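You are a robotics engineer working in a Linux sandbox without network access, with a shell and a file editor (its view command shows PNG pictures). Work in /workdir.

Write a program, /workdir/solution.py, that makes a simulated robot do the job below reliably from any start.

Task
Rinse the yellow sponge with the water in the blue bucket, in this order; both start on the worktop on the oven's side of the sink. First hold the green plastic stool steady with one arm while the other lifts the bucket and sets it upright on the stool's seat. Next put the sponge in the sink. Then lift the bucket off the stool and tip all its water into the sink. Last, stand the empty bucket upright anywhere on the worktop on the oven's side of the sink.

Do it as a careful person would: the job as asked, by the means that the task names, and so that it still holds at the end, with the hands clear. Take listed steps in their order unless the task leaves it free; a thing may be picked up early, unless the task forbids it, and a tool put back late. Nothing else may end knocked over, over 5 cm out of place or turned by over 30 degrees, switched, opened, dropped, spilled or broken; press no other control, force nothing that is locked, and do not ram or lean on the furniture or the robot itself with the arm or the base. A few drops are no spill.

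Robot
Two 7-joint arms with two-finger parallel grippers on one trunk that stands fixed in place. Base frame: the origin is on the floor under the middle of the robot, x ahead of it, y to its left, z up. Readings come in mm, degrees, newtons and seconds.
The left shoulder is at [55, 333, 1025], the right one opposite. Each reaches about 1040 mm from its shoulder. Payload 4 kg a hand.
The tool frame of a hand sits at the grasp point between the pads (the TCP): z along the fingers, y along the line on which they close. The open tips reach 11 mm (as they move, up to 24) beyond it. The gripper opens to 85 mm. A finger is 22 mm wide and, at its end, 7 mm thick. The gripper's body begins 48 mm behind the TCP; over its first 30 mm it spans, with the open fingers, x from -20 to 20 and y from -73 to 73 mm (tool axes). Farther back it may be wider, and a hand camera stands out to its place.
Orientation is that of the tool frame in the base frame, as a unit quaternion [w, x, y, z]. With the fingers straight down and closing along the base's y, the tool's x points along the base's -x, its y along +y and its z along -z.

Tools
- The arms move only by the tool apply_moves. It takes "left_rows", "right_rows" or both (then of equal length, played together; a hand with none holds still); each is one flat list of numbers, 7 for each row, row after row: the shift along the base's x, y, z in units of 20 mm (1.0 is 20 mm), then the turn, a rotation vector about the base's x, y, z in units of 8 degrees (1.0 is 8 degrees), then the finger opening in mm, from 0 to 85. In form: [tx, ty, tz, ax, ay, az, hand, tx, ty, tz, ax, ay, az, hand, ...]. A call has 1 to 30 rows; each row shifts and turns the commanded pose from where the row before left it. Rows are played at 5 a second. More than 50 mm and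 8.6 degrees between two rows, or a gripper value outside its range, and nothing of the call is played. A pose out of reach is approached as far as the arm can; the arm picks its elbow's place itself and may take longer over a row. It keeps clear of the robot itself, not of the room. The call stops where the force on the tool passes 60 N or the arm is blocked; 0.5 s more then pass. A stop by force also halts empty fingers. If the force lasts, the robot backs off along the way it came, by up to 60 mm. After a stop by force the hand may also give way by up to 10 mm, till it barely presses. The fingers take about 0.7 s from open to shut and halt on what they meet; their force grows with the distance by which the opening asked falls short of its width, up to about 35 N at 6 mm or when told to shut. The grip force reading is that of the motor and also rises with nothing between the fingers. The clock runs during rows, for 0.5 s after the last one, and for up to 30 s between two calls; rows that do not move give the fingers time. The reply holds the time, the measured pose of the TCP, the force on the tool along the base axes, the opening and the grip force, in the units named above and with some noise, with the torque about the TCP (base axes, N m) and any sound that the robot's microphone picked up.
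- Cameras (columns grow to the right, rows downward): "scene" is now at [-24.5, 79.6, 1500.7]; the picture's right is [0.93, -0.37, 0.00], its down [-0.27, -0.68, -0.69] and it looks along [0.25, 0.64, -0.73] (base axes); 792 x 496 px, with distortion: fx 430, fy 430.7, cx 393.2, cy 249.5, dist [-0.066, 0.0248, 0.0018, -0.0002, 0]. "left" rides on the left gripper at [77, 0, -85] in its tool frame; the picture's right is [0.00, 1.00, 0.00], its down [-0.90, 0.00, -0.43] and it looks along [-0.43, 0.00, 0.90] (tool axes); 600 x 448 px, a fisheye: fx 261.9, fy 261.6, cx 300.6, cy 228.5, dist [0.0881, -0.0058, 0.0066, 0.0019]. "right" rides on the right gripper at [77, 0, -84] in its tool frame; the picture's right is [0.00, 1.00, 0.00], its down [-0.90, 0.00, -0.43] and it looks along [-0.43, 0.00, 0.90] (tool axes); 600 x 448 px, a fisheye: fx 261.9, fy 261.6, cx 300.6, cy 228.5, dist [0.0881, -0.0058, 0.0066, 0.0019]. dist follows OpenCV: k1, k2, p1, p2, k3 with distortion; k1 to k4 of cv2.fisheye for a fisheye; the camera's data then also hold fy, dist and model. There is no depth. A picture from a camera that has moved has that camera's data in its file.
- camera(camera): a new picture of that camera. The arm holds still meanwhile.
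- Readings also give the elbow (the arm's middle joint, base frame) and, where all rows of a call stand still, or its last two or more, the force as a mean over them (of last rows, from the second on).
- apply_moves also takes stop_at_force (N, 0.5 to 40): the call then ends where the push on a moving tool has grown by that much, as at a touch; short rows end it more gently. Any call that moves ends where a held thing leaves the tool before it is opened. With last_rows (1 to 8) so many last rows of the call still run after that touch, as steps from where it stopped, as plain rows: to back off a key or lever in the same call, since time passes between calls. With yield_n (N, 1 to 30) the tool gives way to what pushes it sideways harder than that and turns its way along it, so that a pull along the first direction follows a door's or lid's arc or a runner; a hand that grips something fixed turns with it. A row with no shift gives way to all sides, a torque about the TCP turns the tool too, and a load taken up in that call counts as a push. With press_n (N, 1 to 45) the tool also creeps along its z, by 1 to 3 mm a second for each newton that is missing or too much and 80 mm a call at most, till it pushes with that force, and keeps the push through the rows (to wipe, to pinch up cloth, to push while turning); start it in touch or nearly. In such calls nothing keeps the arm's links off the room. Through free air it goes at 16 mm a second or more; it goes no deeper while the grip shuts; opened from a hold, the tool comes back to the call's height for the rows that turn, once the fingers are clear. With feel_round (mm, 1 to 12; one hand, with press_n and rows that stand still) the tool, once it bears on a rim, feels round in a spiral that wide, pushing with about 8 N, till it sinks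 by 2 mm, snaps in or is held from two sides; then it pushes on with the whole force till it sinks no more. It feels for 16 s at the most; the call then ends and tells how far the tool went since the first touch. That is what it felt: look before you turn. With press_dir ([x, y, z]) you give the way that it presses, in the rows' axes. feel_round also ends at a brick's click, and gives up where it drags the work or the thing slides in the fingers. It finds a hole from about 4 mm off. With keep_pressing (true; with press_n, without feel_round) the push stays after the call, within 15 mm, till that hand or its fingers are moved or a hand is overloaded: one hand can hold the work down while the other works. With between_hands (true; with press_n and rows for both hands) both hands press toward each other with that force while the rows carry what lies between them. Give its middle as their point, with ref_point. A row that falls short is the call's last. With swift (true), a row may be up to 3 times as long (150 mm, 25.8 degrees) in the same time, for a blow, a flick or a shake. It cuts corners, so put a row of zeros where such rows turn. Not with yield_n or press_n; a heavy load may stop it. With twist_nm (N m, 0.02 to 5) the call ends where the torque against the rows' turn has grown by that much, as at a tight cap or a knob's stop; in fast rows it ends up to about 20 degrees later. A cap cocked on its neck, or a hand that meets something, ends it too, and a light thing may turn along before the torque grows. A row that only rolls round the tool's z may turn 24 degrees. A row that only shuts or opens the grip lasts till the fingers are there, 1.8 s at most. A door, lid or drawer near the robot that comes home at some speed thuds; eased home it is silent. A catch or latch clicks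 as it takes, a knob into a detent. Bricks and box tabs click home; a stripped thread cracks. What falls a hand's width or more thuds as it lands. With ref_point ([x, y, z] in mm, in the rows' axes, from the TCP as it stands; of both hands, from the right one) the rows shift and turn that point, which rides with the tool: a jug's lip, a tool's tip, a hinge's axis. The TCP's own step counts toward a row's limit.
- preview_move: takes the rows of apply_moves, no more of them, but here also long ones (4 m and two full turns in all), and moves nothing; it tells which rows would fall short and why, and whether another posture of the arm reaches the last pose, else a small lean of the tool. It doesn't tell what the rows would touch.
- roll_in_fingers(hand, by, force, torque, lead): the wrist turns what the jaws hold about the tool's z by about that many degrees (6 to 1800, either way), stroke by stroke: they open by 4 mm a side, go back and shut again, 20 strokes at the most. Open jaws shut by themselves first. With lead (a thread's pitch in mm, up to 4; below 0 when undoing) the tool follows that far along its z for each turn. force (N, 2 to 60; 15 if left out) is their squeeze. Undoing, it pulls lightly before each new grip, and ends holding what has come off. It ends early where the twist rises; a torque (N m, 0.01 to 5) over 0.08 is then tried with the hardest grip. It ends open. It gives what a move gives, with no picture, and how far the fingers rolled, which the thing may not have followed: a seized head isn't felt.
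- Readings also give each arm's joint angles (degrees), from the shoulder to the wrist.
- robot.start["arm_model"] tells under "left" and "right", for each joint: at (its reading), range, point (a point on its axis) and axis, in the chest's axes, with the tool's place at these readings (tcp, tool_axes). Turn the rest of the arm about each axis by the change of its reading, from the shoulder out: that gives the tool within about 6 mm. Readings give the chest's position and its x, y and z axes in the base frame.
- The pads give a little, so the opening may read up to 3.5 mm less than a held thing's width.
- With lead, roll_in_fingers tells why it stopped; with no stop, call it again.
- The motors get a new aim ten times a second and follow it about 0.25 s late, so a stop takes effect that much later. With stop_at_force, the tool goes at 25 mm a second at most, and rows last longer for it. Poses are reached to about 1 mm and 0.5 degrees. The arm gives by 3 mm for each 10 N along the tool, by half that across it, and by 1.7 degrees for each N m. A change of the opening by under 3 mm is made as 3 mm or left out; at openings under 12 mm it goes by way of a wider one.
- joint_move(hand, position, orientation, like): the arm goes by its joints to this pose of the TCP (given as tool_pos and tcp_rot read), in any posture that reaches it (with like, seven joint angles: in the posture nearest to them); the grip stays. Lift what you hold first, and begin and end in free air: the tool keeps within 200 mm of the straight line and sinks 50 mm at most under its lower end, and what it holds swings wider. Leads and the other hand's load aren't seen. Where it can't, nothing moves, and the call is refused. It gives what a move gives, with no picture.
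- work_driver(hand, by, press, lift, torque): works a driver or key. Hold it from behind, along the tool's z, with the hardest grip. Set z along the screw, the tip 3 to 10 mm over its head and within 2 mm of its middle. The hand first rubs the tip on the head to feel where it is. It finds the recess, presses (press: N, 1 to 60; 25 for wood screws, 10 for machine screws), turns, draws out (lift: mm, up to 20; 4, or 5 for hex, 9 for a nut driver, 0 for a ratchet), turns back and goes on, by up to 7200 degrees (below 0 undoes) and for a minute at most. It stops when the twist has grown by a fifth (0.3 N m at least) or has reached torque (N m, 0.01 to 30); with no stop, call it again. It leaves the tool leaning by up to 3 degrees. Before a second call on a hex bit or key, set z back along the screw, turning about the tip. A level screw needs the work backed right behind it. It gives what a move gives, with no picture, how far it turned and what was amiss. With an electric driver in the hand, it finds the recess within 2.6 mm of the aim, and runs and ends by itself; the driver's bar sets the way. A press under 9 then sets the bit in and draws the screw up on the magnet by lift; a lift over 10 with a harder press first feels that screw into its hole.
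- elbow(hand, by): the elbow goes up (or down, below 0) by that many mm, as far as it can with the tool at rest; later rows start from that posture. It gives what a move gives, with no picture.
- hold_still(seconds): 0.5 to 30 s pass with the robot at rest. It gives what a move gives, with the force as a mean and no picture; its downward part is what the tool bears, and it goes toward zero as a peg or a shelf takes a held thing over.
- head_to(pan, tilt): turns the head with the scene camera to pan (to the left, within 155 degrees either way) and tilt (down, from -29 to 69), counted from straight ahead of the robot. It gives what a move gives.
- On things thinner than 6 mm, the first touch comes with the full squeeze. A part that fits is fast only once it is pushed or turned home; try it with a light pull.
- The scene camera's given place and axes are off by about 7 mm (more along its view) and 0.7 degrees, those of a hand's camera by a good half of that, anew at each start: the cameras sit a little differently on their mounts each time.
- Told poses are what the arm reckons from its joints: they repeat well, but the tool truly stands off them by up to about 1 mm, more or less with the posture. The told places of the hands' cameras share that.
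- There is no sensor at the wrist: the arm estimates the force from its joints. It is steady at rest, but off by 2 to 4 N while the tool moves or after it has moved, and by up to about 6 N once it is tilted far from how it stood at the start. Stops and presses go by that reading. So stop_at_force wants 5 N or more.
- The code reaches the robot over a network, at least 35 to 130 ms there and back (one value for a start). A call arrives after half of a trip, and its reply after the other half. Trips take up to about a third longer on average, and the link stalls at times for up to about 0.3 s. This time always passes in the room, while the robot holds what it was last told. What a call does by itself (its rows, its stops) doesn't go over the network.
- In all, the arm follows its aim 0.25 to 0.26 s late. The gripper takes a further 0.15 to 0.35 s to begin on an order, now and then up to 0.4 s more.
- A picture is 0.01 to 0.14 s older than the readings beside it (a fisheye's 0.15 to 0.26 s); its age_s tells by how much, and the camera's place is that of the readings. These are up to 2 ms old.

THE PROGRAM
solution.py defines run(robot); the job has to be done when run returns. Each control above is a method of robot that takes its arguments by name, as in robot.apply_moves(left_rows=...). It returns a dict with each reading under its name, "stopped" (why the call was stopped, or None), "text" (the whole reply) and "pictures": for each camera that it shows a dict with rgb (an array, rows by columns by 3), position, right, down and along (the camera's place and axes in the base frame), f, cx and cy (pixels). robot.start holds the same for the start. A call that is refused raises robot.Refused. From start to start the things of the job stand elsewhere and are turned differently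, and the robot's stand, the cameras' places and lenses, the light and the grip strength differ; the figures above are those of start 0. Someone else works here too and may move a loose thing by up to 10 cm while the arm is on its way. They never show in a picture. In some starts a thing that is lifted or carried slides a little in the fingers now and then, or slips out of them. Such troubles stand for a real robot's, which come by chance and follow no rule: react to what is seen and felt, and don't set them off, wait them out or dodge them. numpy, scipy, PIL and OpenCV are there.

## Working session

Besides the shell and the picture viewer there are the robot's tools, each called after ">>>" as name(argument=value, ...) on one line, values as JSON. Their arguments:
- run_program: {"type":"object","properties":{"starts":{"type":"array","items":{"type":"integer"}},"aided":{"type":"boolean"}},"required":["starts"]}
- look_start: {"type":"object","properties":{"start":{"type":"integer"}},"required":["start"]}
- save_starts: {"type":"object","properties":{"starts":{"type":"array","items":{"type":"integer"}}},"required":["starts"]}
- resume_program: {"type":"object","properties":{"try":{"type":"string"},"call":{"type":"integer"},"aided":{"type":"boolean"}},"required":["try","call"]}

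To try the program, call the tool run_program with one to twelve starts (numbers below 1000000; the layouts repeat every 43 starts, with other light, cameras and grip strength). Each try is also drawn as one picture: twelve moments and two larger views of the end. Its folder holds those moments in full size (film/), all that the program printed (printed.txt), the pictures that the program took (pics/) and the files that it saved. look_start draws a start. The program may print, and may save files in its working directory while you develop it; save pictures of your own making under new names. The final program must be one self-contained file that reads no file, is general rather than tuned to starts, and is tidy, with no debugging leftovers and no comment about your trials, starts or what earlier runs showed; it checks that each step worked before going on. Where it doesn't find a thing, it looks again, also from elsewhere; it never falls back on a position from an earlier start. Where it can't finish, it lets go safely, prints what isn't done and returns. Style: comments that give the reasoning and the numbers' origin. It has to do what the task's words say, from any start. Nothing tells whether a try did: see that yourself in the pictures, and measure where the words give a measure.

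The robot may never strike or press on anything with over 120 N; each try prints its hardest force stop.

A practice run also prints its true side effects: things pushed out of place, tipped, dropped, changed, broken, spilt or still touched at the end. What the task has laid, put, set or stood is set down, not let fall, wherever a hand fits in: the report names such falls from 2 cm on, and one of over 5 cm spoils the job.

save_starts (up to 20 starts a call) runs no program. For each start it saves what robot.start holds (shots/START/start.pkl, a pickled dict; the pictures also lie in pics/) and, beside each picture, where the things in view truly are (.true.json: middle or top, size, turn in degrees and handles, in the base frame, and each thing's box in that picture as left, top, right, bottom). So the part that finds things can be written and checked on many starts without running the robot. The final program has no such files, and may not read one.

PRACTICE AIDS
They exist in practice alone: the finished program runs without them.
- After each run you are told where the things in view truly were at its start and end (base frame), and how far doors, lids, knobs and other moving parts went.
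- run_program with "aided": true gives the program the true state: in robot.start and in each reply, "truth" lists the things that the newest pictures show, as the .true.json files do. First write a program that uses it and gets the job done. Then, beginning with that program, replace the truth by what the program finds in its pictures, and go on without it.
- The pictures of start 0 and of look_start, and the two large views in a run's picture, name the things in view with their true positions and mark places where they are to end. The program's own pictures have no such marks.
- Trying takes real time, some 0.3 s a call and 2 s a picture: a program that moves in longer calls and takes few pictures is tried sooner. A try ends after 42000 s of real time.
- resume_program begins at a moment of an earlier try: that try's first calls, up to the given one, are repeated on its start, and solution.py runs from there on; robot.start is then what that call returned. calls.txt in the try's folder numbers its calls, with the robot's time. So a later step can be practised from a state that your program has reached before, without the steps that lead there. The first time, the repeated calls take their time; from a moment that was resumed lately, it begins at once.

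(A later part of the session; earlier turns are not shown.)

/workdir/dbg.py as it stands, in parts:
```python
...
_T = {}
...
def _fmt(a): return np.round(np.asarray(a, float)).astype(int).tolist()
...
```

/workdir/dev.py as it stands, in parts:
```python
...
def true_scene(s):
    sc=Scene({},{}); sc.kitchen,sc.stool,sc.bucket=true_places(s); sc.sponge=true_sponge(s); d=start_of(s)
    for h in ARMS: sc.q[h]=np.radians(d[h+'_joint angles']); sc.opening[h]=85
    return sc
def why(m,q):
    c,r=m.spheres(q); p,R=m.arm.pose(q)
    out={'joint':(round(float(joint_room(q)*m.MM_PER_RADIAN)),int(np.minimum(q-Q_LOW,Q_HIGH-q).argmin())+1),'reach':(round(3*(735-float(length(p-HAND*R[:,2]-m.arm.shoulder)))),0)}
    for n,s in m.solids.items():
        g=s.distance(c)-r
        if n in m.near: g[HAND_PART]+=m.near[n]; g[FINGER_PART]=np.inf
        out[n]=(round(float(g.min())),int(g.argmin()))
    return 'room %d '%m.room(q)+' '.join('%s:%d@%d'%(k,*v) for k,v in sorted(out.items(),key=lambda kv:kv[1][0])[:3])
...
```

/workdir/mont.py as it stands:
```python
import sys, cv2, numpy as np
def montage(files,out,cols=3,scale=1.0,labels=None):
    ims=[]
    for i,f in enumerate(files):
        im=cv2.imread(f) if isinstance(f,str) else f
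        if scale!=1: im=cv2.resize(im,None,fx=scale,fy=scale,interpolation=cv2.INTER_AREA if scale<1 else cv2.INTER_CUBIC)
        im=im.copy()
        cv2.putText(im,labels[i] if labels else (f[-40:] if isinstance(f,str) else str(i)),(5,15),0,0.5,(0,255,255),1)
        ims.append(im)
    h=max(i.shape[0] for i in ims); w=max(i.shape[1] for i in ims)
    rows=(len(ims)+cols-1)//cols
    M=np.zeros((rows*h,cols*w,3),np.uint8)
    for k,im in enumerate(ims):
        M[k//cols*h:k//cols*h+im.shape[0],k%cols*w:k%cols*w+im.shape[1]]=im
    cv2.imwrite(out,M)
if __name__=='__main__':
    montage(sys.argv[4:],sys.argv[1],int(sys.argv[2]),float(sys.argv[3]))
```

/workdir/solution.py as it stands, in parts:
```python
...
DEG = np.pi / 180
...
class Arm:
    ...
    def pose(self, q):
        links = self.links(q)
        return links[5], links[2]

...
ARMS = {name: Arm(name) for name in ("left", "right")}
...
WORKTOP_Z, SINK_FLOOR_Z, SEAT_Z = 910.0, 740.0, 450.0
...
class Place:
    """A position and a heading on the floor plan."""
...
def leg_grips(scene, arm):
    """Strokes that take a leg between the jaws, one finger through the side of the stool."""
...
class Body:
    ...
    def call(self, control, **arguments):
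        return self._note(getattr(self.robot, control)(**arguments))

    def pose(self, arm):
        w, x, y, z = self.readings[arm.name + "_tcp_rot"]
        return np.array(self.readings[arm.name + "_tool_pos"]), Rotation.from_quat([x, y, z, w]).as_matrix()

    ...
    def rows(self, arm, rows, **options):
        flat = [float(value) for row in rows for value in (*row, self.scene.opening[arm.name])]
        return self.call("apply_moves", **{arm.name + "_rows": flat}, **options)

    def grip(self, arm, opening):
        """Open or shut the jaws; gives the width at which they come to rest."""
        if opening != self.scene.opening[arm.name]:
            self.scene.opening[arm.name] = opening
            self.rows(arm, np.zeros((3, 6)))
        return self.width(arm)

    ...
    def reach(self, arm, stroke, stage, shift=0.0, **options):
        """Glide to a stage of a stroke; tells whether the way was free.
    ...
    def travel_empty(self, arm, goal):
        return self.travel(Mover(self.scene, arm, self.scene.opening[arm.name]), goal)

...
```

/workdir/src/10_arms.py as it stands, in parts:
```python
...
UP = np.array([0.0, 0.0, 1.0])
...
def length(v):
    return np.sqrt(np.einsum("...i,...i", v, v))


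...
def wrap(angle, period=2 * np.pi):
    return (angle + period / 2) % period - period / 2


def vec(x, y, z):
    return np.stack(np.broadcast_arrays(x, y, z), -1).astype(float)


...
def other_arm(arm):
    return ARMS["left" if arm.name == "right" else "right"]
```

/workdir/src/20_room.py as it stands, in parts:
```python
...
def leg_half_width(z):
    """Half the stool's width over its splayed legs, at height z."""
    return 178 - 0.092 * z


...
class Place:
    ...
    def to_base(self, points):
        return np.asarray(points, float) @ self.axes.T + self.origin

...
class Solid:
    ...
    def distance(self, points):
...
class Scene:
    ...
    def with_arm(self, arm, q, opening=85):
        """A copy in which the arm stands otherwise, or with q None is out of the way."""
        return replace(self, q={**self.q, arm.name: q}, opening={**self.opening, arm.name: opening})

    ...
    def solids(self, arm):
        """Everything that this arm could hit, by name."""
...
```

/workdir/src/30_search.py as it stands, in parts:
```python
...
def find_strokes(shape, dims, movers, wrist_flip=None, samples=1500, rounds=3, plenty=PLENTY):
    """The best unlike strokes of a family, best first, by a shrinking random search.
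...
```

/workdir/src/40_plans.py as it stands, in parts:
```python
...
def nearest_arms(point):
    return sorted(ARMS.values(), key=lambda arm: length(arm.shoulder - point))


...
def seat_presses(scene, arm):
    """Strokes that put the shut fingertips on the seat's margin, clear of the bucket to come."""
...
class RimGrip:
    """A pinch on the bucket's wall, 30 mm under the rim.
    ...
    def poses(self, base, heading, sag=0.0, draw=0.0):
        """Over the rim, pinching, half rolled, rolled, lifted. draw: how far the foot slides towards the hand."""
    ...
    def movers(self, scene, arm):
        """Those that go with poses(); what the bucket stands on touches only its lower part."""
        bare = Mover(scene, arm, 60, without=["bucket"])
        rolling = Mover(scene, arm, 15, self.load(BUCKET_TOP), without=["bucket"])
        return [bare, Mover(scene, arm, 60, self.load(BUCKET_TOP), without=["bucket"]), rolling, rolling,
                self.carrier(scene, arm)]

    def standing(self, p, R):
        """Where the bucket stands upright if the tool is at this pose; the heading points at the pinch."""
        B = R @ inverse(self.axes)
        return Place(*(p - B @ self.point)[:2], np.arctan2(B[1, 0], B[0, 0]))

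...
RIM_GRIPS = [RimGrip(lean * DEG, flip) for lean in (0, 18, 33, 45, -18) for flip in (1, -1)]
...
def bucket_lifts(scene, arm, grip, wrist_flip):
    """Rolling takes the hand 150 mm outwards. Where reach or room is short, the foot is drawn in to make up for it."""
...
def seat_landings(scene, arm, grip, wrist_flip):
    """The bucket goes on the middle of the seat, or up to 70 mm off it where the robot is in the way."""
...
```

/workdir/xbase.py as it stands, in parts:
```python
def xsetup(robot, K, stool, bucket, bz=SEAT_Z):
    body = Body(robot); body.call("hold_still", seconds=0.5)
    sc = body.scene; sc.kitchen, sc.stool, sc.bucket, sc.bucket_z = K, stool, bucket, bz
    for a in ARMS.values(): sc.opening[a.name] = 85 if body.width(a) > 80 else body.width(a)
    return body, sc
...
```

```bash
cd /workdir && cut -c1-125 runs/018_start7/printed.txt | grep -v "^ " | head -24
```

```text
== start 0 tcp [198, 976, 1093] F [0.7, 0.1, 0.4] w 85.2 g 0.1 sp [197.0, 1034.0, 926.0] yaw 22 top 942.0 [[167, 989, 913], [
goto room 13.298980712890625
touch want [193, 1044, 966] tcp [193, 1044, 966] F [-1.6, 0.8, 0.8] w 40.5 g 0.3 sp [197.0, 1034.0, 926.0] yaw 22 top 942.0 [
down tcp [193, 1044, 960] F [-0.7, 0.6, 4.7] w 40.5 g 0.2 sp [197.0, 1034.0, 926.0] yaw 22 top 942.0 [[167, 989, 914], [250, 
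drag 1 tcp [198, 1029, 960] F [-3.3, 4.3, 5.0] w 40.5 g 0.2 sp [201.0, 1023.0, 926.0] yaw 22 top 942.0 [[170, 978, 938], [253
drag 2 tcp [204, 1014, 961] F [-3.4, 5.0, 4.0] w 40.5 g 0.3 sp [207.0, 1008.0, 926.0] yaw 21 top 942.0 [[176, 963, 938], [260
drag 3 tcp [211, 997, 960] F [-1.5, 5.4, 4.9] w 40.5 g 0.1 sp [214.0, 991.0, 926.0] yaw 21 top 942.0 [[183, 947, 938], [266, 
drag 4 tcp [217, 981, 960] F [-3.5, 5.2, 4.3] w 40.5 g 0.6 sp [220.0, 975.0, 926.0] yaw 21 top 942.0 [[189, 931, 938], [273, 
up tcp [219, 979, 1006] F [-0.2, 1.6, -0.6] w 40.5 g 0.1 sp [221.0, 971.0, 926.0] yaw 22 top 942.0 [[191, 926, 939], [274, 96
== start 1 tcp [219, 979, 1006] F [-0.2, 1.6, -0.7] w 40.5 g 0.1 sp [221.0, 971.0, 926.0] yaw 22 top 942.0 [[191, 926, 939], 
touch want [226, 959, 966] tcp [226, 959, 966] F [-1.8, 1.5, 1.1] w 40.5 g 0.1 sp [222.0, 971.0, 926.0] yaw 21 top 942.0 [[19
down tcp [226, 960, 960] F [-2.4, 0.2, 5.5] w 40.5 g 0.2 sp [222.0, 971.0, 926.0] yaw 22 top 942.0 [[191, 926, 913], [275, 96
drag 1 tcp [222, 972, 960] F [1.3, -3.0, 5.2] w 40.5 g 0.4 sp [219.0, 980.0, 926.0] yaw 21 top 942.0 [[188, 935, 914], [272, 
drag 2 tcp [216, 986, 960] F [-0.2, -3.3, 5.9] w 40.5 g 1.0 sp [214.0, 994.0, 926.0] yaw 21 top 942.0 [[183, 949, 914], [267,
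drag 3 tcp [211, 1000, 960] F [0.3, -4.2, 4.8] w 40.5 g 0.7 sp [209.0, 1008.0, 926.0] yaw 21 top 942.0 [[177, 963, 914], [262
drag 4 tcp [205, 1015, 960] F [0.0, -2.7, 4.9] w 40.5 g 0.6 sp [203.0, 1023.0, 926.0] yaw 20 top 942.0 [[172, 978, 914], [256
up tcp [203, 1014, 1006] F [-0.4, 1.5, -1.4] w 40.5 g 0.1 sp [201.0, 1025.0, 926.0] yaw 22 top 942.0 [[170, 980, 913], [254, 
== start 2 tcp [203, 1014, 1006] F [-0.3, 1.7, -1.3] w 40.5 g 0.1 sp [201.0, 1025.0, 926.0] yaw 22 top 942.0 [[170, 980, 913]
touch want [197, 1034, 968] tcp [198, 1034, 969] F [-0.9, 0.0, 0.7] w 0.0 g 22.6 sp [201.0, 1025.0, 926.0] yaw 21 top 942.0 [
down tcp [198, 1035, 960] F [-1.6, 0.9, 4.6] w 0.0 g 21.4 sp [201.0, 1025.0, 926.0] yaw 21 top 943.0 [[170, 980, 914], [254, 
drag 1 tcp [203, 1019, 959] F [-2.2, 3.4, 3.9] w 0.0 g 21.2 sp [206.0, 1013.0, 926.0] yaw 21 top 943.0 [[174, 969, 913], [258
drag 2 tcp [210, 1003, 959] F [-2.2, 3.6, 2.8] w 0.0 g 20.8 sp [212.0, 997.0, 926.0] yaw 21 top 943.0 [[181, 953, 927], [265,
drag 3 tcp [216, 987, 959] F [-1.4, 3.9, 2.6] w 0.0 g 21.0 sp [219.0, 981.0, 926.0] yaw 21 top 943.0 [[188, 937, 927], [271, 
drag 4 tcp [223, 971, 959] F [-2.2, 4.0, 3.7] w 0.0 g 20.7 sp [225.0, 965.0, 926.0] yaw 20 top 943.0 [[194, 921, 927], [278, 
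```

```bash
cd /workdir
P=runs/016_start7/pics; Q=runs/016_start21/pics; ls $Q | grep png | head -14; python3 mont.py v/a.png 3 0.9 $P/016_left.png $P/023_right.png $(ls $Q/*.png | sed -n 5,8p); cat t19.py
```

```text
000_left.png
000_right.png
000_scene.png
004_left.png
011_right.png
018_left.png
031_right.png
039_left.png
050_right.png
057_left.png
071_right.png
078_left.png
089_right.png
092_right.png
from dev import *
import sys
for s in map(int,sys.argv[1:]):
    sc=true_scene(s); K=sc.kitchen
    print(s,fam(s),'K',K.origin[:2],round(K.yaw/DEG),'robot in K',K.to_local(np.zeros(3))[:2],'stool',sc.stool.origin[:2],round(sc.stool.yaw/DEG),'inK',K.to_local(sc.stool.origin)[:2],'bucket',sc.bucket.origin[:2],K.to_local(sc.bucket.origin)[:2],round(sc.bucket.yaw/DEG))
    for arm in ARMS.values():
        alone=sc.with_arm(arm,None).with_arm(other_arm(arm),None)
        out=[]
        for fam_ in (bucket_lifts,seat_landings):
            best=[max([(round(k.score),round(k.room)) for w in (1,-1) for k in fam_(alone,arm,g,w)],default=None) for g in RIM_GRIPS]
            print('   ',arm.name,fam_.__name__,best)
        a2=replace(alone,bucket=None)
        print('   ',arm.name,'leg',[round(k.room) for k in leg_grips(alone,arm)[:2]],'press',[round(k.room) for k in seat_presses(alone,arm)[:2]])
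```

View /workdir/v/a.png

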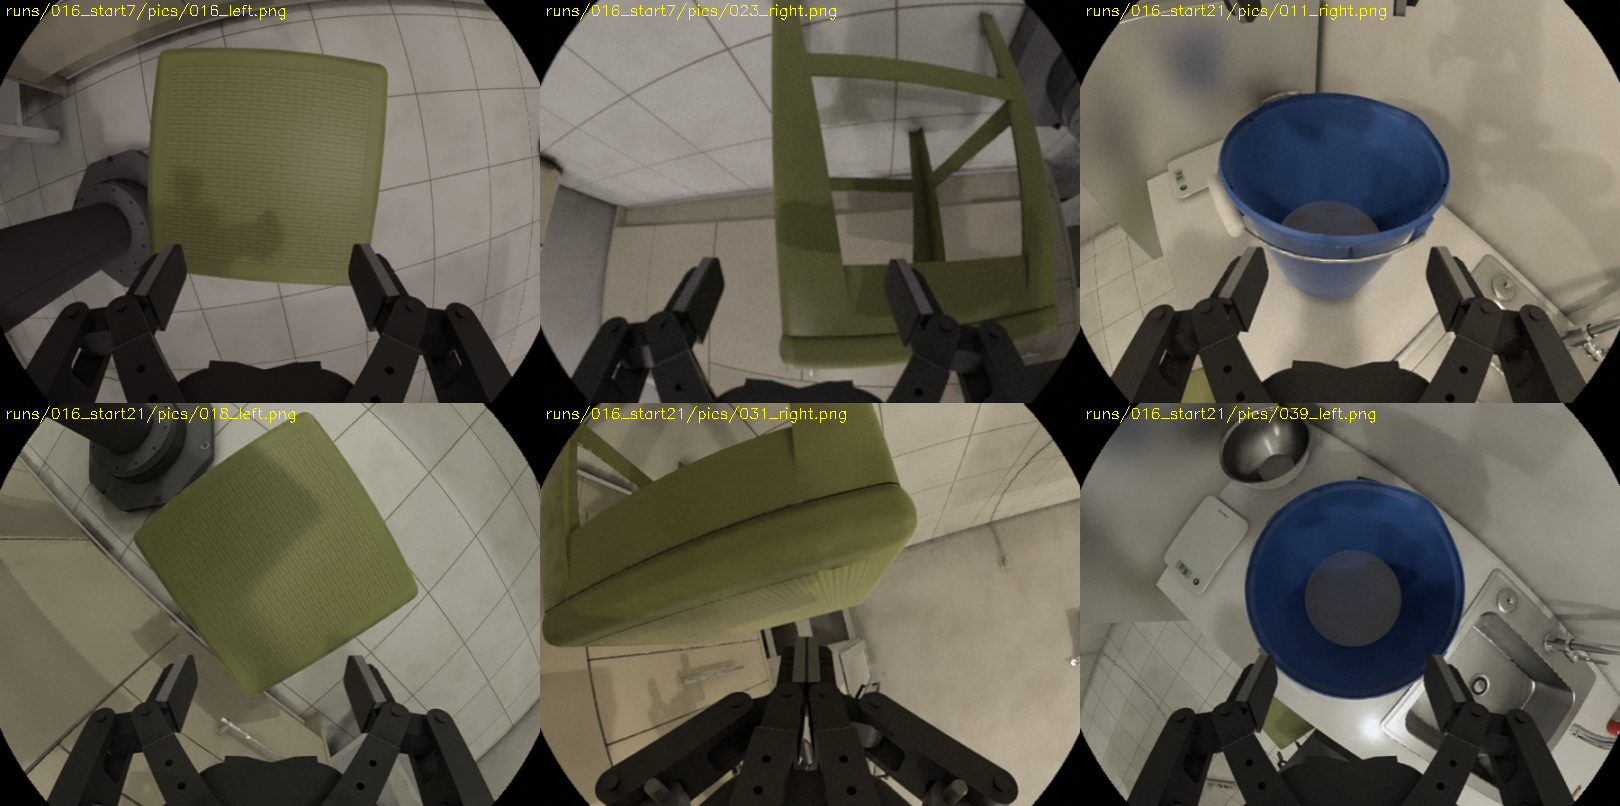

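```bash
cd /workdir && export OMP_NUM_THREADS=1; (python3 t19.py 5 8 13 27 > /tmp/a.txt &  python3 t19.py 28 30 29 4 > /tmp/b.txt; wait); cat /tmp/a.txt /tmp/b.txt | sed 's/None/-/g'
```

```text
5 B K [593. 228.] -90 robot in K [ 228. -593.] stool [125. 613.] 95 inK [-385. -468.] bucket [518. 696.] [-468.  -75.] -145
    left bucket_lifts [-, -, (-32, 18), (-8, 40), (31, 40), (12, 40), (39, 40), (36, 40), (-14, 37), (-32, 17)]
    left seat_landings [(-27, 11), (3, 24), -, (-29, 5), -, -, -, -, -, -]
    left leg [35, 34] press [40, 40]
    right bucket_lifts [-, -, -, -, -, -, -, -, -, -]
    right seat_landings [-, -, -, -, -, -, -, -, -, -]
    right leg [] press []
8 B K [543. 278.] -90 robot in K [ 278. -543.] stool [ 34. 665.] -102 inK [-387. -509.] bucket [528. 772.] [-494.  -15.] -9
    left bucket_lifts [-, -, -, -, (5, 40), (40, 40), (5, 40), (40, 40), -, -]
    left seat_landings [(15, 35), (20, 40), (21, 40), (15, 35), (14, 31), (13, 20), (19, 38), (19, 25), (12, 16), (16, 40)]
    left leg [28, 27] press [40, 40]
    right bucket_lifts [-, -, -, -, -, -, -, -, -, -]
    right seat_landings [-, -, -, -, -, -, -, -, -, -]
    right leg [] press []
13 B K [593. 328.] -90 robot in K [ 328. -593.] stool [  5. 676.] 150 inK [-348. -588.] bucket [429. 812.] [-484. -164.] -229
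    left bucket_lifts [-, -, (-9, 3), (-99, 2), (40, 40), (5, 40), (40, 40), (5, 40), (-99, 3), (-9, 3)]
    left seat_landings [(39, 40), (39, 40), (39, 40), (40, 40), (39, 40), (40, 40), (40, 40), (39, 40), (40, 40), (39, 40)]
    left leg [33, 32] press [40, 40]
    right bucket_lifts [-, -, -, -, -, -, -, -, -, -]
    right seat_landings [-, -, -, -, -, -, -, -, -, -]
    right leg [] press []
27 B K [593. 228.] -90 robot in K [ 228. -593.] stool [ 70. 570.] -132 inK [-342. -523.] bucket [515. 715.] [-487.  -78.] 80
    left bucket_lifts [-, -, (14, 26), (-20, 26), (40, 40), (5, 40), (40, 40), (20, 40), (-21, 26), (14, 26)]
    left seat_landings [(-8, 18), (-6, 22), -, (-9, 4), -, (-11, 17), -, (-25, 3), (-12, 19), -]
    left leg [35, 33] press [40, 40]
    right bucket_lifts [-, -, -, -, -, -, -, -, -, -]
    right seat_landings [-, -, -, -, -, -, -, -, -, -]
    right leg [] press [16, 16]
28 C K [ 893. -372.] -90 robot in K [-372. -893.] stool [ 316. -356.] -130 inK [ -16. -577.] bucket [739. 205.] [-577. -154.] 86
    left bucket_lifts [-, -, -, -, (33, 40), (-58, 39), (40, 40), (-2, 40), -, -]
    left seat_landings [-, -, -, -, -, -, -, -, -, -]
    left leg [25, 25] press [40, 40]
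    right bucket_lifts [-, -, -, -, -, -, -, -, -, -]
    right seat_landings [(29, 40), (30, 40), (28, 40), (29, 40), (24, 39), (20, 33), (8, 11), (6, 9), (26, 34), (28, 40)]
    right leg [35, 33] press [40, 40]
30 C K [ 743. -622.] -90 robot in K [-622. -743.] stool [ 228. -527.] 158 inK [ -95. -515.] bucket [ 658. -133.] [-489.  -85.] -231
    left bucket_lifts [-, -, -, -, -, -, (-7, 38), (-1, 40), -, -]
    left seat_landings [-, -, -, -, -, -, -, -, -, -]
    left leg [8, 5] press [40, 40]
    right bucket_lifts [-, -, -, -, (40, 40), (5, 40), (40, 40), (5, 40), -, -]
    right seat_landings [(-21, 0), -, -, -, -, -, -, -, -, -]
    right leg [34, 34] press [40, 40]
29 E K [ 128. -893.] 180 robot in K [ 128. -893.] stool [ 480. -177.] 141 inK [-352. -716.] bucket [ 741. -725.] [-613. -168.] -183
    left bucket_lifts [-, -, -, -, -, -, -, -, -, -]
    left seat_landings [(40, 40), (40, 40), (40, 40), (40, 40), (39, 40), (39, 40), (39, 40), (39, 40), (40, 40), (40, 40)]
    left leg [31, 31] press [40, 40]
    right bucket_lifts [-, -, -, -, -, -, (-34, 13), (-9, 5), -, -]
    right seat_landings [(40, 40), (40, 40), (40, 40), (40, 40), (40, 40), (40, 40), (40, 40), (40, 40), (40, 40), (40, 40)]
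    right leg [21, 21] press [40, 40]
4 C K [ 843. -622.] -90 robot in K [-622. -843.] stool [ 263. -449.] 65 inK [-173. -580.] bucket [ 713. -150.] [-472. -130.] -25
    left bucket_lifts [-, -, -, -, -, -, -, -, -, -]
    left seat_landings [-, -, -, -, -, -, -, -, -, -]
    left leg [33, 29] press [40, 40]
    right bucket_lifts [-, -, -, -, (5, 40), (40, 40), (5, 40), (40, 40), -, -]
    right seat_landings [(1, 22), (1, 22), (2, 21), (-9, 7), (-14, 6), (-12, 4), -, -, (-9, 8), (2, 21)]
    right leg [37, 36] press [40, 40]
```

```bash
cd /workdir && cat >> xbase.py <<'E'
def stool_now():
    t = _T["plastic stool"]; return Place(*t["centre"][:2], t["yaw"] * DEG)
def tlog(body, arm, tag):
    body.call("hold_still", seconds=0.5); r = body.readings; t = _T["plastic stool"]
    print(tag, "tcp", _fmt(body.pose(arm)[0]), "F", r[arm.name + "_ft_force"], "T", r[arm.name + "_torque"], "w", r[arm.name + "_width"], "st", _fmt(t["centre"]), t["yaw"], t["tilt"])
E
cat > x3.py <<'E'

def run(robot):
    body, sc = xsetup(robot, Place(593, 328, -90 * DEG), Place(5, 676, 150 * DEG), Place(429, 812), WORKTOP_Z)
    arm = ARMS["left"]
    S = leg_grips(sc, arm); s = S[0]
    print("room", s.room, "p", _fmt(s.p[-1]), "z", np.round(s.R[-1][:, 2], 2))
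    body.travel_empty(arm, s.q[0]); body.call("camera", camera="left"); tlog(body, arm, "before")
    body.reach(arm, s, -1, guard=14); body.grip(arm, 0); tlog(body, arm, "gripped")
    for d in ((-1, 0), (1, 0), (0, -1), (0, 1)):
        for k in range(2):
            r = body.rows(arm, [[d[0] * 0.25, d[1] * 0.25, 0, 0, 0, 0]] * 8); tlog(body, arm, "move %s %s" % (d, r["stopped"]))
    body.call("camera", camera="left")
    body.rows(arm, [[0, 0, 0.25, 0, 0, 0]] * 3); tlog(body, arm, "up")
    body.rows(arm, [[0, 0, -0.25, 0, 0, 0]] * 3); tlog(body, arm, "down")
    body.grip(arm, 85); body.reach(arm, s, 0); tlog(body, arm, "after")
E
cat src/*.py dbg.py xbase.py x3.py > solution.py
```

```text
(no output)
```

>>> run_program(starts=[13], aided=true)

```text
start 13: the program ran to its end; ended at 61 s after 34 calls; force stops 0; side effects: none; picture: runs/019_start13/film.png
truly, at the start (base frame, mm): plastic stool middle [5.0, 676.0, 225.0], turned 150.0 degrees; bucket middle [429.0, 812.0, 1042.0], turned -139.0 degrees; green stool seat top [5.0, 676.0, 450.0], turned 150.0 degrees; sponge middle [773.0, 894.0, 926.0]; sink bowl inside top [593.0, 328.0, 740.0], turned -90.0 degrees; sink bowl middle [594.0, 328.0, 752.0], turned -90.0 degrees; pastry brush middle [460.0, -220.0, 916.0], turned -178.0 degrees; tap spout middle [750.0, 328.0, 1182.0], turned to 0.0 degrees (shut 0.0, open 60.0); oil pot middle [420.0, -330.0, 933.0], turned 90.0 degrees; washing-up liquid middle [800.0, -170.0, 1022.0], turned -90.0 degrees
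truly, at the end (base frame, mm): plastic stool middle [14.0, 647.0, 225.0], turned 142.0 degrees; bucket middle [429.0, 812.0, 1042.0], turned -139.0 degrees; green stool seat top [14.0, 647.0, 450.0], turned 142.0 degrees; sponge middle [773.0, 894.0, 926.0]; sink bowl inside top [593.0, 328.0, 740.0], turned -90.0 degrees; sink bowl middle [594.0, 328.0, 752.0], turned -90.0 degrees; pastry brush middle [460.0, -220.0, 916.0], turned -178.0 degrees; oil pot middle [420.0, -330.0, 933.0], turned 90.0 degrees; washing-up liquid middle [800.0, -170.0, 1022.0], turned -90.0 degrees; tap spout middle [750.0, 328.0, 1182.0], turned to 0.0 degrees (shut 0.0, open 60.0)
truly, parts that move: tap spout turns from 0 (shut) to 60 (open) degrees: 0 at the start, 0 to 0 on the way, 0 at the end
room 36.16471176841645 p [-174, 618, 304] z [ 0.37  0.64 -0.67]
   7.0 #3  follow STRAYED want [14, -109, -160, 74, -85, 66, 8] F [1.8, -1.0, -0.3] w 85.2 q [45, -46, -45, 83, 0, 88, -106] | b [429, 812, 1042] y-229 t0 st [5, 676] 150 sp [773, 894, 926]
before tcp [-215, 547, 378] F [0.8, 0.7, -0.3] T [-0.15, 0.05, 0.15] w 85.2 st [5, 676, 225] 150.0 0
  20.2 #8  reach -1 14 free off [1, 0, -1] F [-1.0, -0.1, 0.4] w 85.2 q [23, -120, -163, 63, -93, 63, 4] | b [429, 812, 1042] y-229 t0 st [5, 676] 150 sp [773, 894, 926]
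  22.7 #9  grip 0 F [-0.5, 2.3, 2.2] w 52.0 q [23, -120, -164, 64, -94, 63, 6] | b [429, 812, 1042] y-229 t0 st [6, 673] 149 sp [773, 894, 926]
gripped tcp [-175, 618, 304] F [-0.6, 2.7, 2.4] T [0.11, 0.89, 0.33] w 52.0 st [6, 673, 225] 149.0 0
move (-1, 0) None tcp [-214, 618, 304] F [1.7, -1.7, 1.0] T [0.79, 0.95, -0.08] w 51.2 st [-29, 658, 225] 145.0 0
move (-1, 0) None tcp [-255, 618, 304] F [0.3, -0.5, 0.1] T [0.69, 0.63, -0.11] w 51.2 st [-67, 651, 225] 142.0 0
move (1, 0) None tcp [-214, 619, 303] F [-1.6, 0.6, -0.7] T [0.36, 0.48, -0.13] w 51.2 st [-27, 657, 225] 144.0 0
move (1, 0) None tcp [-174, 619, 304] F [-0.4, 0.6, 0.2] T [-0.06, 0.78, 0.17] w 51.2 st [13, 657, 225] 144.0 0
move (0, -1) None tcp [-175, 578, 304] F [-1.2, 0.9, -1.7] T [0.14, 0.93, 0.22] w 51.2 st [12, 619, 226] 145.0 0
move (0, -1) None tcp [-174, 538, 304] F [-0.6, 2.3, -2.0] T [0.18, 0.96, 0.21] w 51.2 st [11, 580, 226] 145.0 0
move (0, 1) None tcp [-174, 578, 305] F [-0.5, -0.6, -0.8] T [0.61, 0.67, -0.09] w 50.8 st [13, 614, 226] 143.0 0
move (0, 1) None tcp [-174, 618, 305] F [1.2, -2.1, -0.3] T [0.91, 0.81, 0.17] w 50.8 st [13, 652, 226] 143.0 0
up tcp [-174, 618, 320] F [-2.4, -0.1, -5.2] T [0.39, 0.72, -0.07] w 50.8 st [12, 645, 234] 142.0 3
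down tcp [-173, 617, 306] F [0.5, 1.1, -2.7] T [0.74, 0.61, -0.16] w 50.8 st [15, 648, 226] 142.0 0
  60.4 #33  reach 0  free off [-2, 2, -1] F [0.6, 1.1, -0.5] w 85.2 q [17, -110, -157, 74, -88, 70, 8] | b [429, 812, 1042] y-229 t0 st [14, 647] 142 sp [773, 894, 926]
after tcp [-216, 549, 377] F [0.6, 1.4, -0.9] T [-0.23, 0.22, -0.06] w 85.2 st [14, 647, 225] 142.0 0
```

```bash
cd /workdir
cat > t23.py <<'E'
from dev import *
import sys
a=np.linspace(-1,1,7); edge=np.concatenate([vec(a,1,0),vec(a,-1,0),vec(1,a,0),vec(-1,a,0)])
OUT=np.concatenate([edge*leg_half_width(z)+z*UP for z in (20,420)])
for s in map(int,sys.argv[1:]):
    sc=true_scene(s); car=nearest_arms(sc.bucket.origin)[0]; hol=other_arm(car)
    al=sc.with_arm(car,None).with_arm(hol,None)
    gs=[(g,w) for g in RIM_GRIPS for w in (1,-1) if any(k.score>20 for k in bucket_lifts(al,car,g,w))]
    print(s,'stool',sc.stool.origin[:2],round(wrap(sc.stool.yaw,np.pi/2)/DEG),car.name,len(gs),'(land/press/leg) columns dy',np.arange(-120,121,60))
    for dx in range(120,-241,-60):
        row=''
        for dy in range(-120,121,60):
            P=Place(*(sc.stool.origin[:2]+[dx,dy]),sc.stool.yaw); t=replace(al,stool=P)
            S=t.solids(car); c=min(S[k].distance(P.to_base(OUT)).min() for k in('robot','counter'))
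            if c<=0: row+='     x      '; continue
            land=max([k.score for g,w in gs for k in seat_landings(t,car,g,w)],default=-99)
            f=lambda L:max([k.room for k in L],default=0)
            row+=' %3d/%2d/%2d%s '%(land,f(seat_presses(t,hol)),f(leg_grips(t,hol)),'!' if c<20 else ' ')
        print('%5d'%dx,row,flush=True)
E
export OMP_NUM_THREADS=1; (time python3 t23.py 5 13 8 > /tmp/a.txt &  python3 t23.py 30 4 27 > /tmp/b.txt; wait); cat /tmp/a.txt /tmp/b.txt
```

```text
5 stool [125. 613.] 5 left 6 (land/press/leg) columns dy [-120  -60    0   60  120]
  120      x           x           x           x           x      
   60      x           x           x           x           x      
    0      x           x           x           x           x      
  -60  -99/40/ 0   -99/40/ 0     7/10/ 0    24/ 0/ 0    38/ 0/ 0  
 -120  -99/40/ 0   -10/40/ 0    24/27/ 0    39/ 0/ 0    39/ 0/ 0  
 -180  -99/40/11    -2/40/ 0    30/35/ 0    39/ 0/ 0    39/ 0/ 0  
 -240  -99/40/ 0     0/40/ 0    32/35/ 0    39/ 0/ 0    39/ 0/ 0  
13 stool [  5. 676.] -30 left 4 (land/press/leg) columns dy [-120  -60    0   60  120]
  120      x           x           x           x           x      
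   60      x           x           x           x           x      
    0  -11/39/ 0    24/ 5/ 0    39/ 0/ 0    39/ 0/ 0    39/ 0/ 0  
  -60   -7/40/ 0    31/24/ 0    39/ 0/ 0    39/ 0/ 0    39/ 0/ 0  
 -120   -2/40/ 0    32/40/ 0    39/ 0/ 0    39/ 0/ 0    39/ 0/ 0  
 -180   26/40/ 0    38/40/ 0    39/ 0/ 0    39/ 0/ 0    39/ 0/ 0  
 -240   37/40/ 0    39/40/ 0    39/ 0/ 0    39/ 0/ 0    39/ 0/ 0  
8 stool [ 34. 665.] -12 left 4 (land/press/leg) columns dy [-120  -60    0   60  120]
  120      x           x           x           x           x      
   60      x           x           x           x           x      
    0  -99/40/ 0!   -2/ 0/ 0!   22/ 0/ 0!   31/ 0/ 0!   36/ 0/ 0! 
  -60  -99/40/ 0    20/11/ 0    39/ 0/ 0    39/ 0/ 0    39/ 0/ 0  
 -120  -18/40/ 0    26/24/ 0    39/ 0/ 0    39/ 0/ 0    39/ 0/ 0  
 -180    9/40/ 0    31/36/ 0    39/ 0/ 0    39/ 0/ 0    39/ 0/ 0  
 -240   30/40/ 0    39/40/ 0    39/ 0/ 0    39/ 0/ 0    39/ 0/ 0  
30 stool [ 228. -527.] -22 right 4 (land/press/leg) columns dy [-120  -60    0   60  120]
  120      x           x           x           x           x      
   60      x           x           x           x           x      
    0      x           x           x           x           x      
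  -60   37/28/ 0    10/40/ 0   -99/40/ 0   -99/40/18       x      
 -120   39/ 1/ 0    22/40/ 0   -99/40/ 0   -99/40/ 0       x      
 -180   39/ 0/ 0    21/40/ 0   -99/40/ 0   -99/40/ 0       x      
 -240   39/14/ 0    22/40/ 0   -99/40/ 0   -99/40/ 0       x      
4 stool [ 263. -449.] -25 right 4 (land/press/leg) columns dy [-120  -60    0   60  120]
  120      x           x           x           x           x      
   60      x           x           x           x           x      
    0   12/40/ 0    -3/40/21   -14/40/31!      x           x      
  -60    6/40/ 0   -99/40/14   -99/40/31!      x           x      
 -120    7/40/ 0   -99/40/ 5   -99/40/23!      x           x      
 -180    9/40/ 0   -99/40/ 0   -99/40/ 0!      x           x      
 -240    4/40/ 0   -99/40/ 0   -99/40/ 0!      x           x      
27 stool [ 70. 570.] -42 left 4 (land/press/leg) columns dy [-120  -60    0   60  120]
  120      x           x           x           x           x      
   60      x           x           x           x           x      
    0      x           x           x           x           x      
  -60  -99/40/16!  -99/40/ 0    -1/40/ 0    29/ 5/ 0    39/ 0/ 0  
 -120  -99/40/24!  -99/40/ 0     4/40/ 0    34/28/ 0    39/ 0/ 0  
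 -180  -99/40/17!  -99/40/ 0    14/40/ 0    36/40/ 0    39/ 0/ 0  
 -240  -14/40/ 0!    6/40/ 0    27/40/ 0    39/40/ 0    39/ 0/ 0  
real	1m49.411s
user	1m40.864s
sys	0m7.531s
```

```bash
cd /workdir && cat > t24.py <<'E'
from dev import *
sc=true_scene(29); arm=ARMS['right']; al=sc.with_arm(arm,None).with_arm(other_arm(arm),None)
d=arm.shoulder-sc.bucket.origin; print('to shoulder',np.arctan2(d[1],d[0])/DEG,length(d[:2]),'bail',sc.bucket.yaw/DEG)
import itertools
for lean,flip,w in itertools.product((33,45,55,62),(1,-1),(1,-1)):
    g=RimGrip(lean*DEG,flip)
    def shape(x):
        heading, draw = x[:, 0] * 2 * np.pi, 200 * np.maximum(2 * x[:, 1] - 1, 0)
        return (*g.poses(sc.bucket.origin + sc.bucket_z * UP, heading, draw=draw), 0.03 * draw)
    M=g.movers(al,arm)
    for s in find_strokes(shape,2,M,w,samples=4000,rounds=5)[:1]:
        h=g.standing(s.p[1],s.R[1]).yaw
        print(lean,flip,w,'room %d score %d head %d frombail %d'%(s.room,s.score,h/DEG,wrap(h-sc.bucket.yaw)/DEG),[why(m,q)[:32] for m,q in zip(M,s.q)])
E
export OMP_NUM_THREADS=1; python3 t24.py; grep -E "PLAN|Hitch|measured" runs/016_start29/printed.txt | cut -c1-150 | head -20
```

```text
to shoulder 149.88500773948007 787.2648855372631 bail -183.0
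45 1 1 room 40 score 34 head -139 frombail 43 ['room 210 reach:157@0 joint:210@4', 'room 61 kitchen:61@56 counter:14', 'room 72 kitchen:72@57 counter:14', 'room 70 kitchen:70@57 counter:13', 'room 58 reach:40@0 counter:58@82']
45 1 -1 room 40 score 33 head -147 frombail 35 ['room 41 joint:41@3 reach:190@0 c', 'room 59 joint:59@3 kitchen:63@56', 'room 62 joint:62@3 kitchen:73@57', 'room 63 joint:64@3 kitchen:79@57', 'room 44 reach:42@0 joint:45@7 co']
45 -1 1 room 40 score 34 head 80 frombail -96 ['room 213 reach:162@0 joint:213@4', 'room 61 kitchen:61@60 counter:14', 'room 89 kitchen:90@60 counter:14', 'room 104 kitchen:105@43 counter:', 'room 54 reach:39@0 kitchen:54@84']
45 -1 -1 room 40 score 33 head 85 frombail -91 ['room 59 joint:59@3 reach:185@0 c', 'room 61 joint:62@1 kitchen:62@60', 'room 59 joint:59@3 kitchen:94@60', 'room 51 joint:52@3 kitchen:107@4', 'room 41 reach:40@0 joint:42@3 co']
55 1 1 room 40 score 39 head -111 frombail 71 ['room 132 reach:66@0 joint:133@4 ', 'room 63 kitchen:63@55 counter:14', 'room 114 kitchen:115@55 counter:', 'room 118 kitchen:119@58 counter:', 'room 58 counter:58@82 kitchen:60']
55 1 -1 room 40 score 39 head -109 frombail 73 ['room 62 reach:45@0 joint:63@3 co', 'room 62 kitchen:63@55 joint:77@3', 'room 91 joint:92@3 kitchen:116@5', 'room 51 joint:51@1 kitchen:119@5', 'room 41 joint:42@5 counter:58@82']
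55 -1 1 room 40 score 39 head 58 frombail -118 ['room 204 reach:149@0 joint:205@4', 'room 64 kitchen:64@61 counter:14', 'room 59 kitchen:59@61 counter:14', 'room 66 kitchen:67@61 counter:13', 'room 41 kitchen:41@71 counter:58']
55 -1 -1 room 40 score 39 head 51 frombail -125 ['room 131 reach:67@0 joint:131@4 ', 'room 62 kitchen:62@61 counter:14', 'room 64 kitchen:65@61 counter:14', 'room 51 joint:52@5 kitchen:79@61', 'room 43 kitchen:44@71 joint:45@5']
62 1 1 room 40 score 39 head -105 frombail 77 ['room 145 reach:78@0 joint:146@4 ', 'room 61 kitchen:62@55 counter:14', 'room 117 kitchen:118@55 counter:', 'room 120 kitchen:121@58 counter:', 'room 58 counter:58@82 kitchen:61']
62 1 -1 room 40 score 39 head -139 frombail 43 ['room 56 joint:56@5 counter:233@0', 'room 61 kitchen:61@56 counter:14', 'room 97 kitchen:97@56 counter:14', 'room 111 kitchen:112@59 counter:', 'room 52 kitchen:53@78 counter:58']
62 -1 1 room 40 score 39 head 46 frombail -130 ['room 170 reach:106@0 joint:171@4', 'room 61 kitchen:61@61 counter:14', 'room 68 kitchen:69@61 counter:14', 'room 86 kitchen:87@61 counter:13', 'room 45 kitchen:46@71 counter:58']
62 -1 -1 room 40 score 39 head 42 frombail -134 ['room 106 reach:44@0 joint:107@4 ', 'room 61 kitchen:61@61 counter:14', 'room 73 kitchen:73@61 counter:14', 'room 66 joint:67@5 kitchen:95@62', 'room 43 joint:43@5 kitchen:49@71']
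  12.5 #3 measured bucket [747, -727] y180 err [6, -2] 3 | b [741, -725, 1042] y-183 t0 st [480, -177] 141 sp [528, -849, 926]
  23.6 #7 measured stool [475, -174] y50 err [-5, 3] 0 | b [741, -725, 1042] y-183 t0 st [480, -177] 141 sp [528, -849, 926]
   PLAN hold 1s []
Hitch: no way was found to hold the stool and bring the bucket.
  35.9 #11 measured bucket [746, -727] y180 err [5, -2] 3 | b [741, -725, 1042] y-183 t0 st [480, -177] 141 sp [528, -849, 926]
  44.5 #16 measured stool [480, -172] y49 err [0, 5] -1 | b [741, -725, 1042] y-183 t0 st [480, -177] 141 sp [528, -849, 926]
   PLAN hold 16s ('left', 'leg', 30, 'right sc -42 rooms [0, 40] scores [-47, 39] grip 6')
Hitch: no route leads to the stool.
  70.6 #21 measured bucket [748, -726] y180 err [7, -1] 3 | b [741, -725, 1042] y-183 t0 st [480, -177] 141 sp [528, -849, 926]
  81.6 #25 measured stool [475, -172] y50 err [-5, 5] 0 | b [741, -725, 1042] y-183 t0 st [480, -177] 141 sp [528, -849, 926]
   PLAN hold 1s []
Hitch: no way was found to hold the stool and bring the bucket.
  92.4 #29 measured bucket [747, -727] y180 err [6, -2] 3 | b [741, -725, 1042] y-183 t0 st [480, -177] 141 sp [528, -849, 926]
 104.2 #33 measured stool [476, -173] y50 err [-4, 4] 0 | b [741, -725, 1042] y-183 t0 st [480, -177] 141 sp [528, -849, 926]
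   PLAN hold 1s []
Hitch: no way was found to hold the stool and bring the bucket.
 116.1 #37 measured bucket [747, -727] y180 err [6, -2] 3 | b [741, -725, 1042] y-183 t0 st [480, -177] 141 sp [528, -849, 926]
 128.2 #42 measured stool [476, -171] y50 err [-4, 6] 0 | b [741, -725, 1042] y-183 t0 st [480, -177] 141 sp [528, -849, 926]
   PLAN hold 1s []
Hitch: no way was found to hold the stool and bring the bucket.
```

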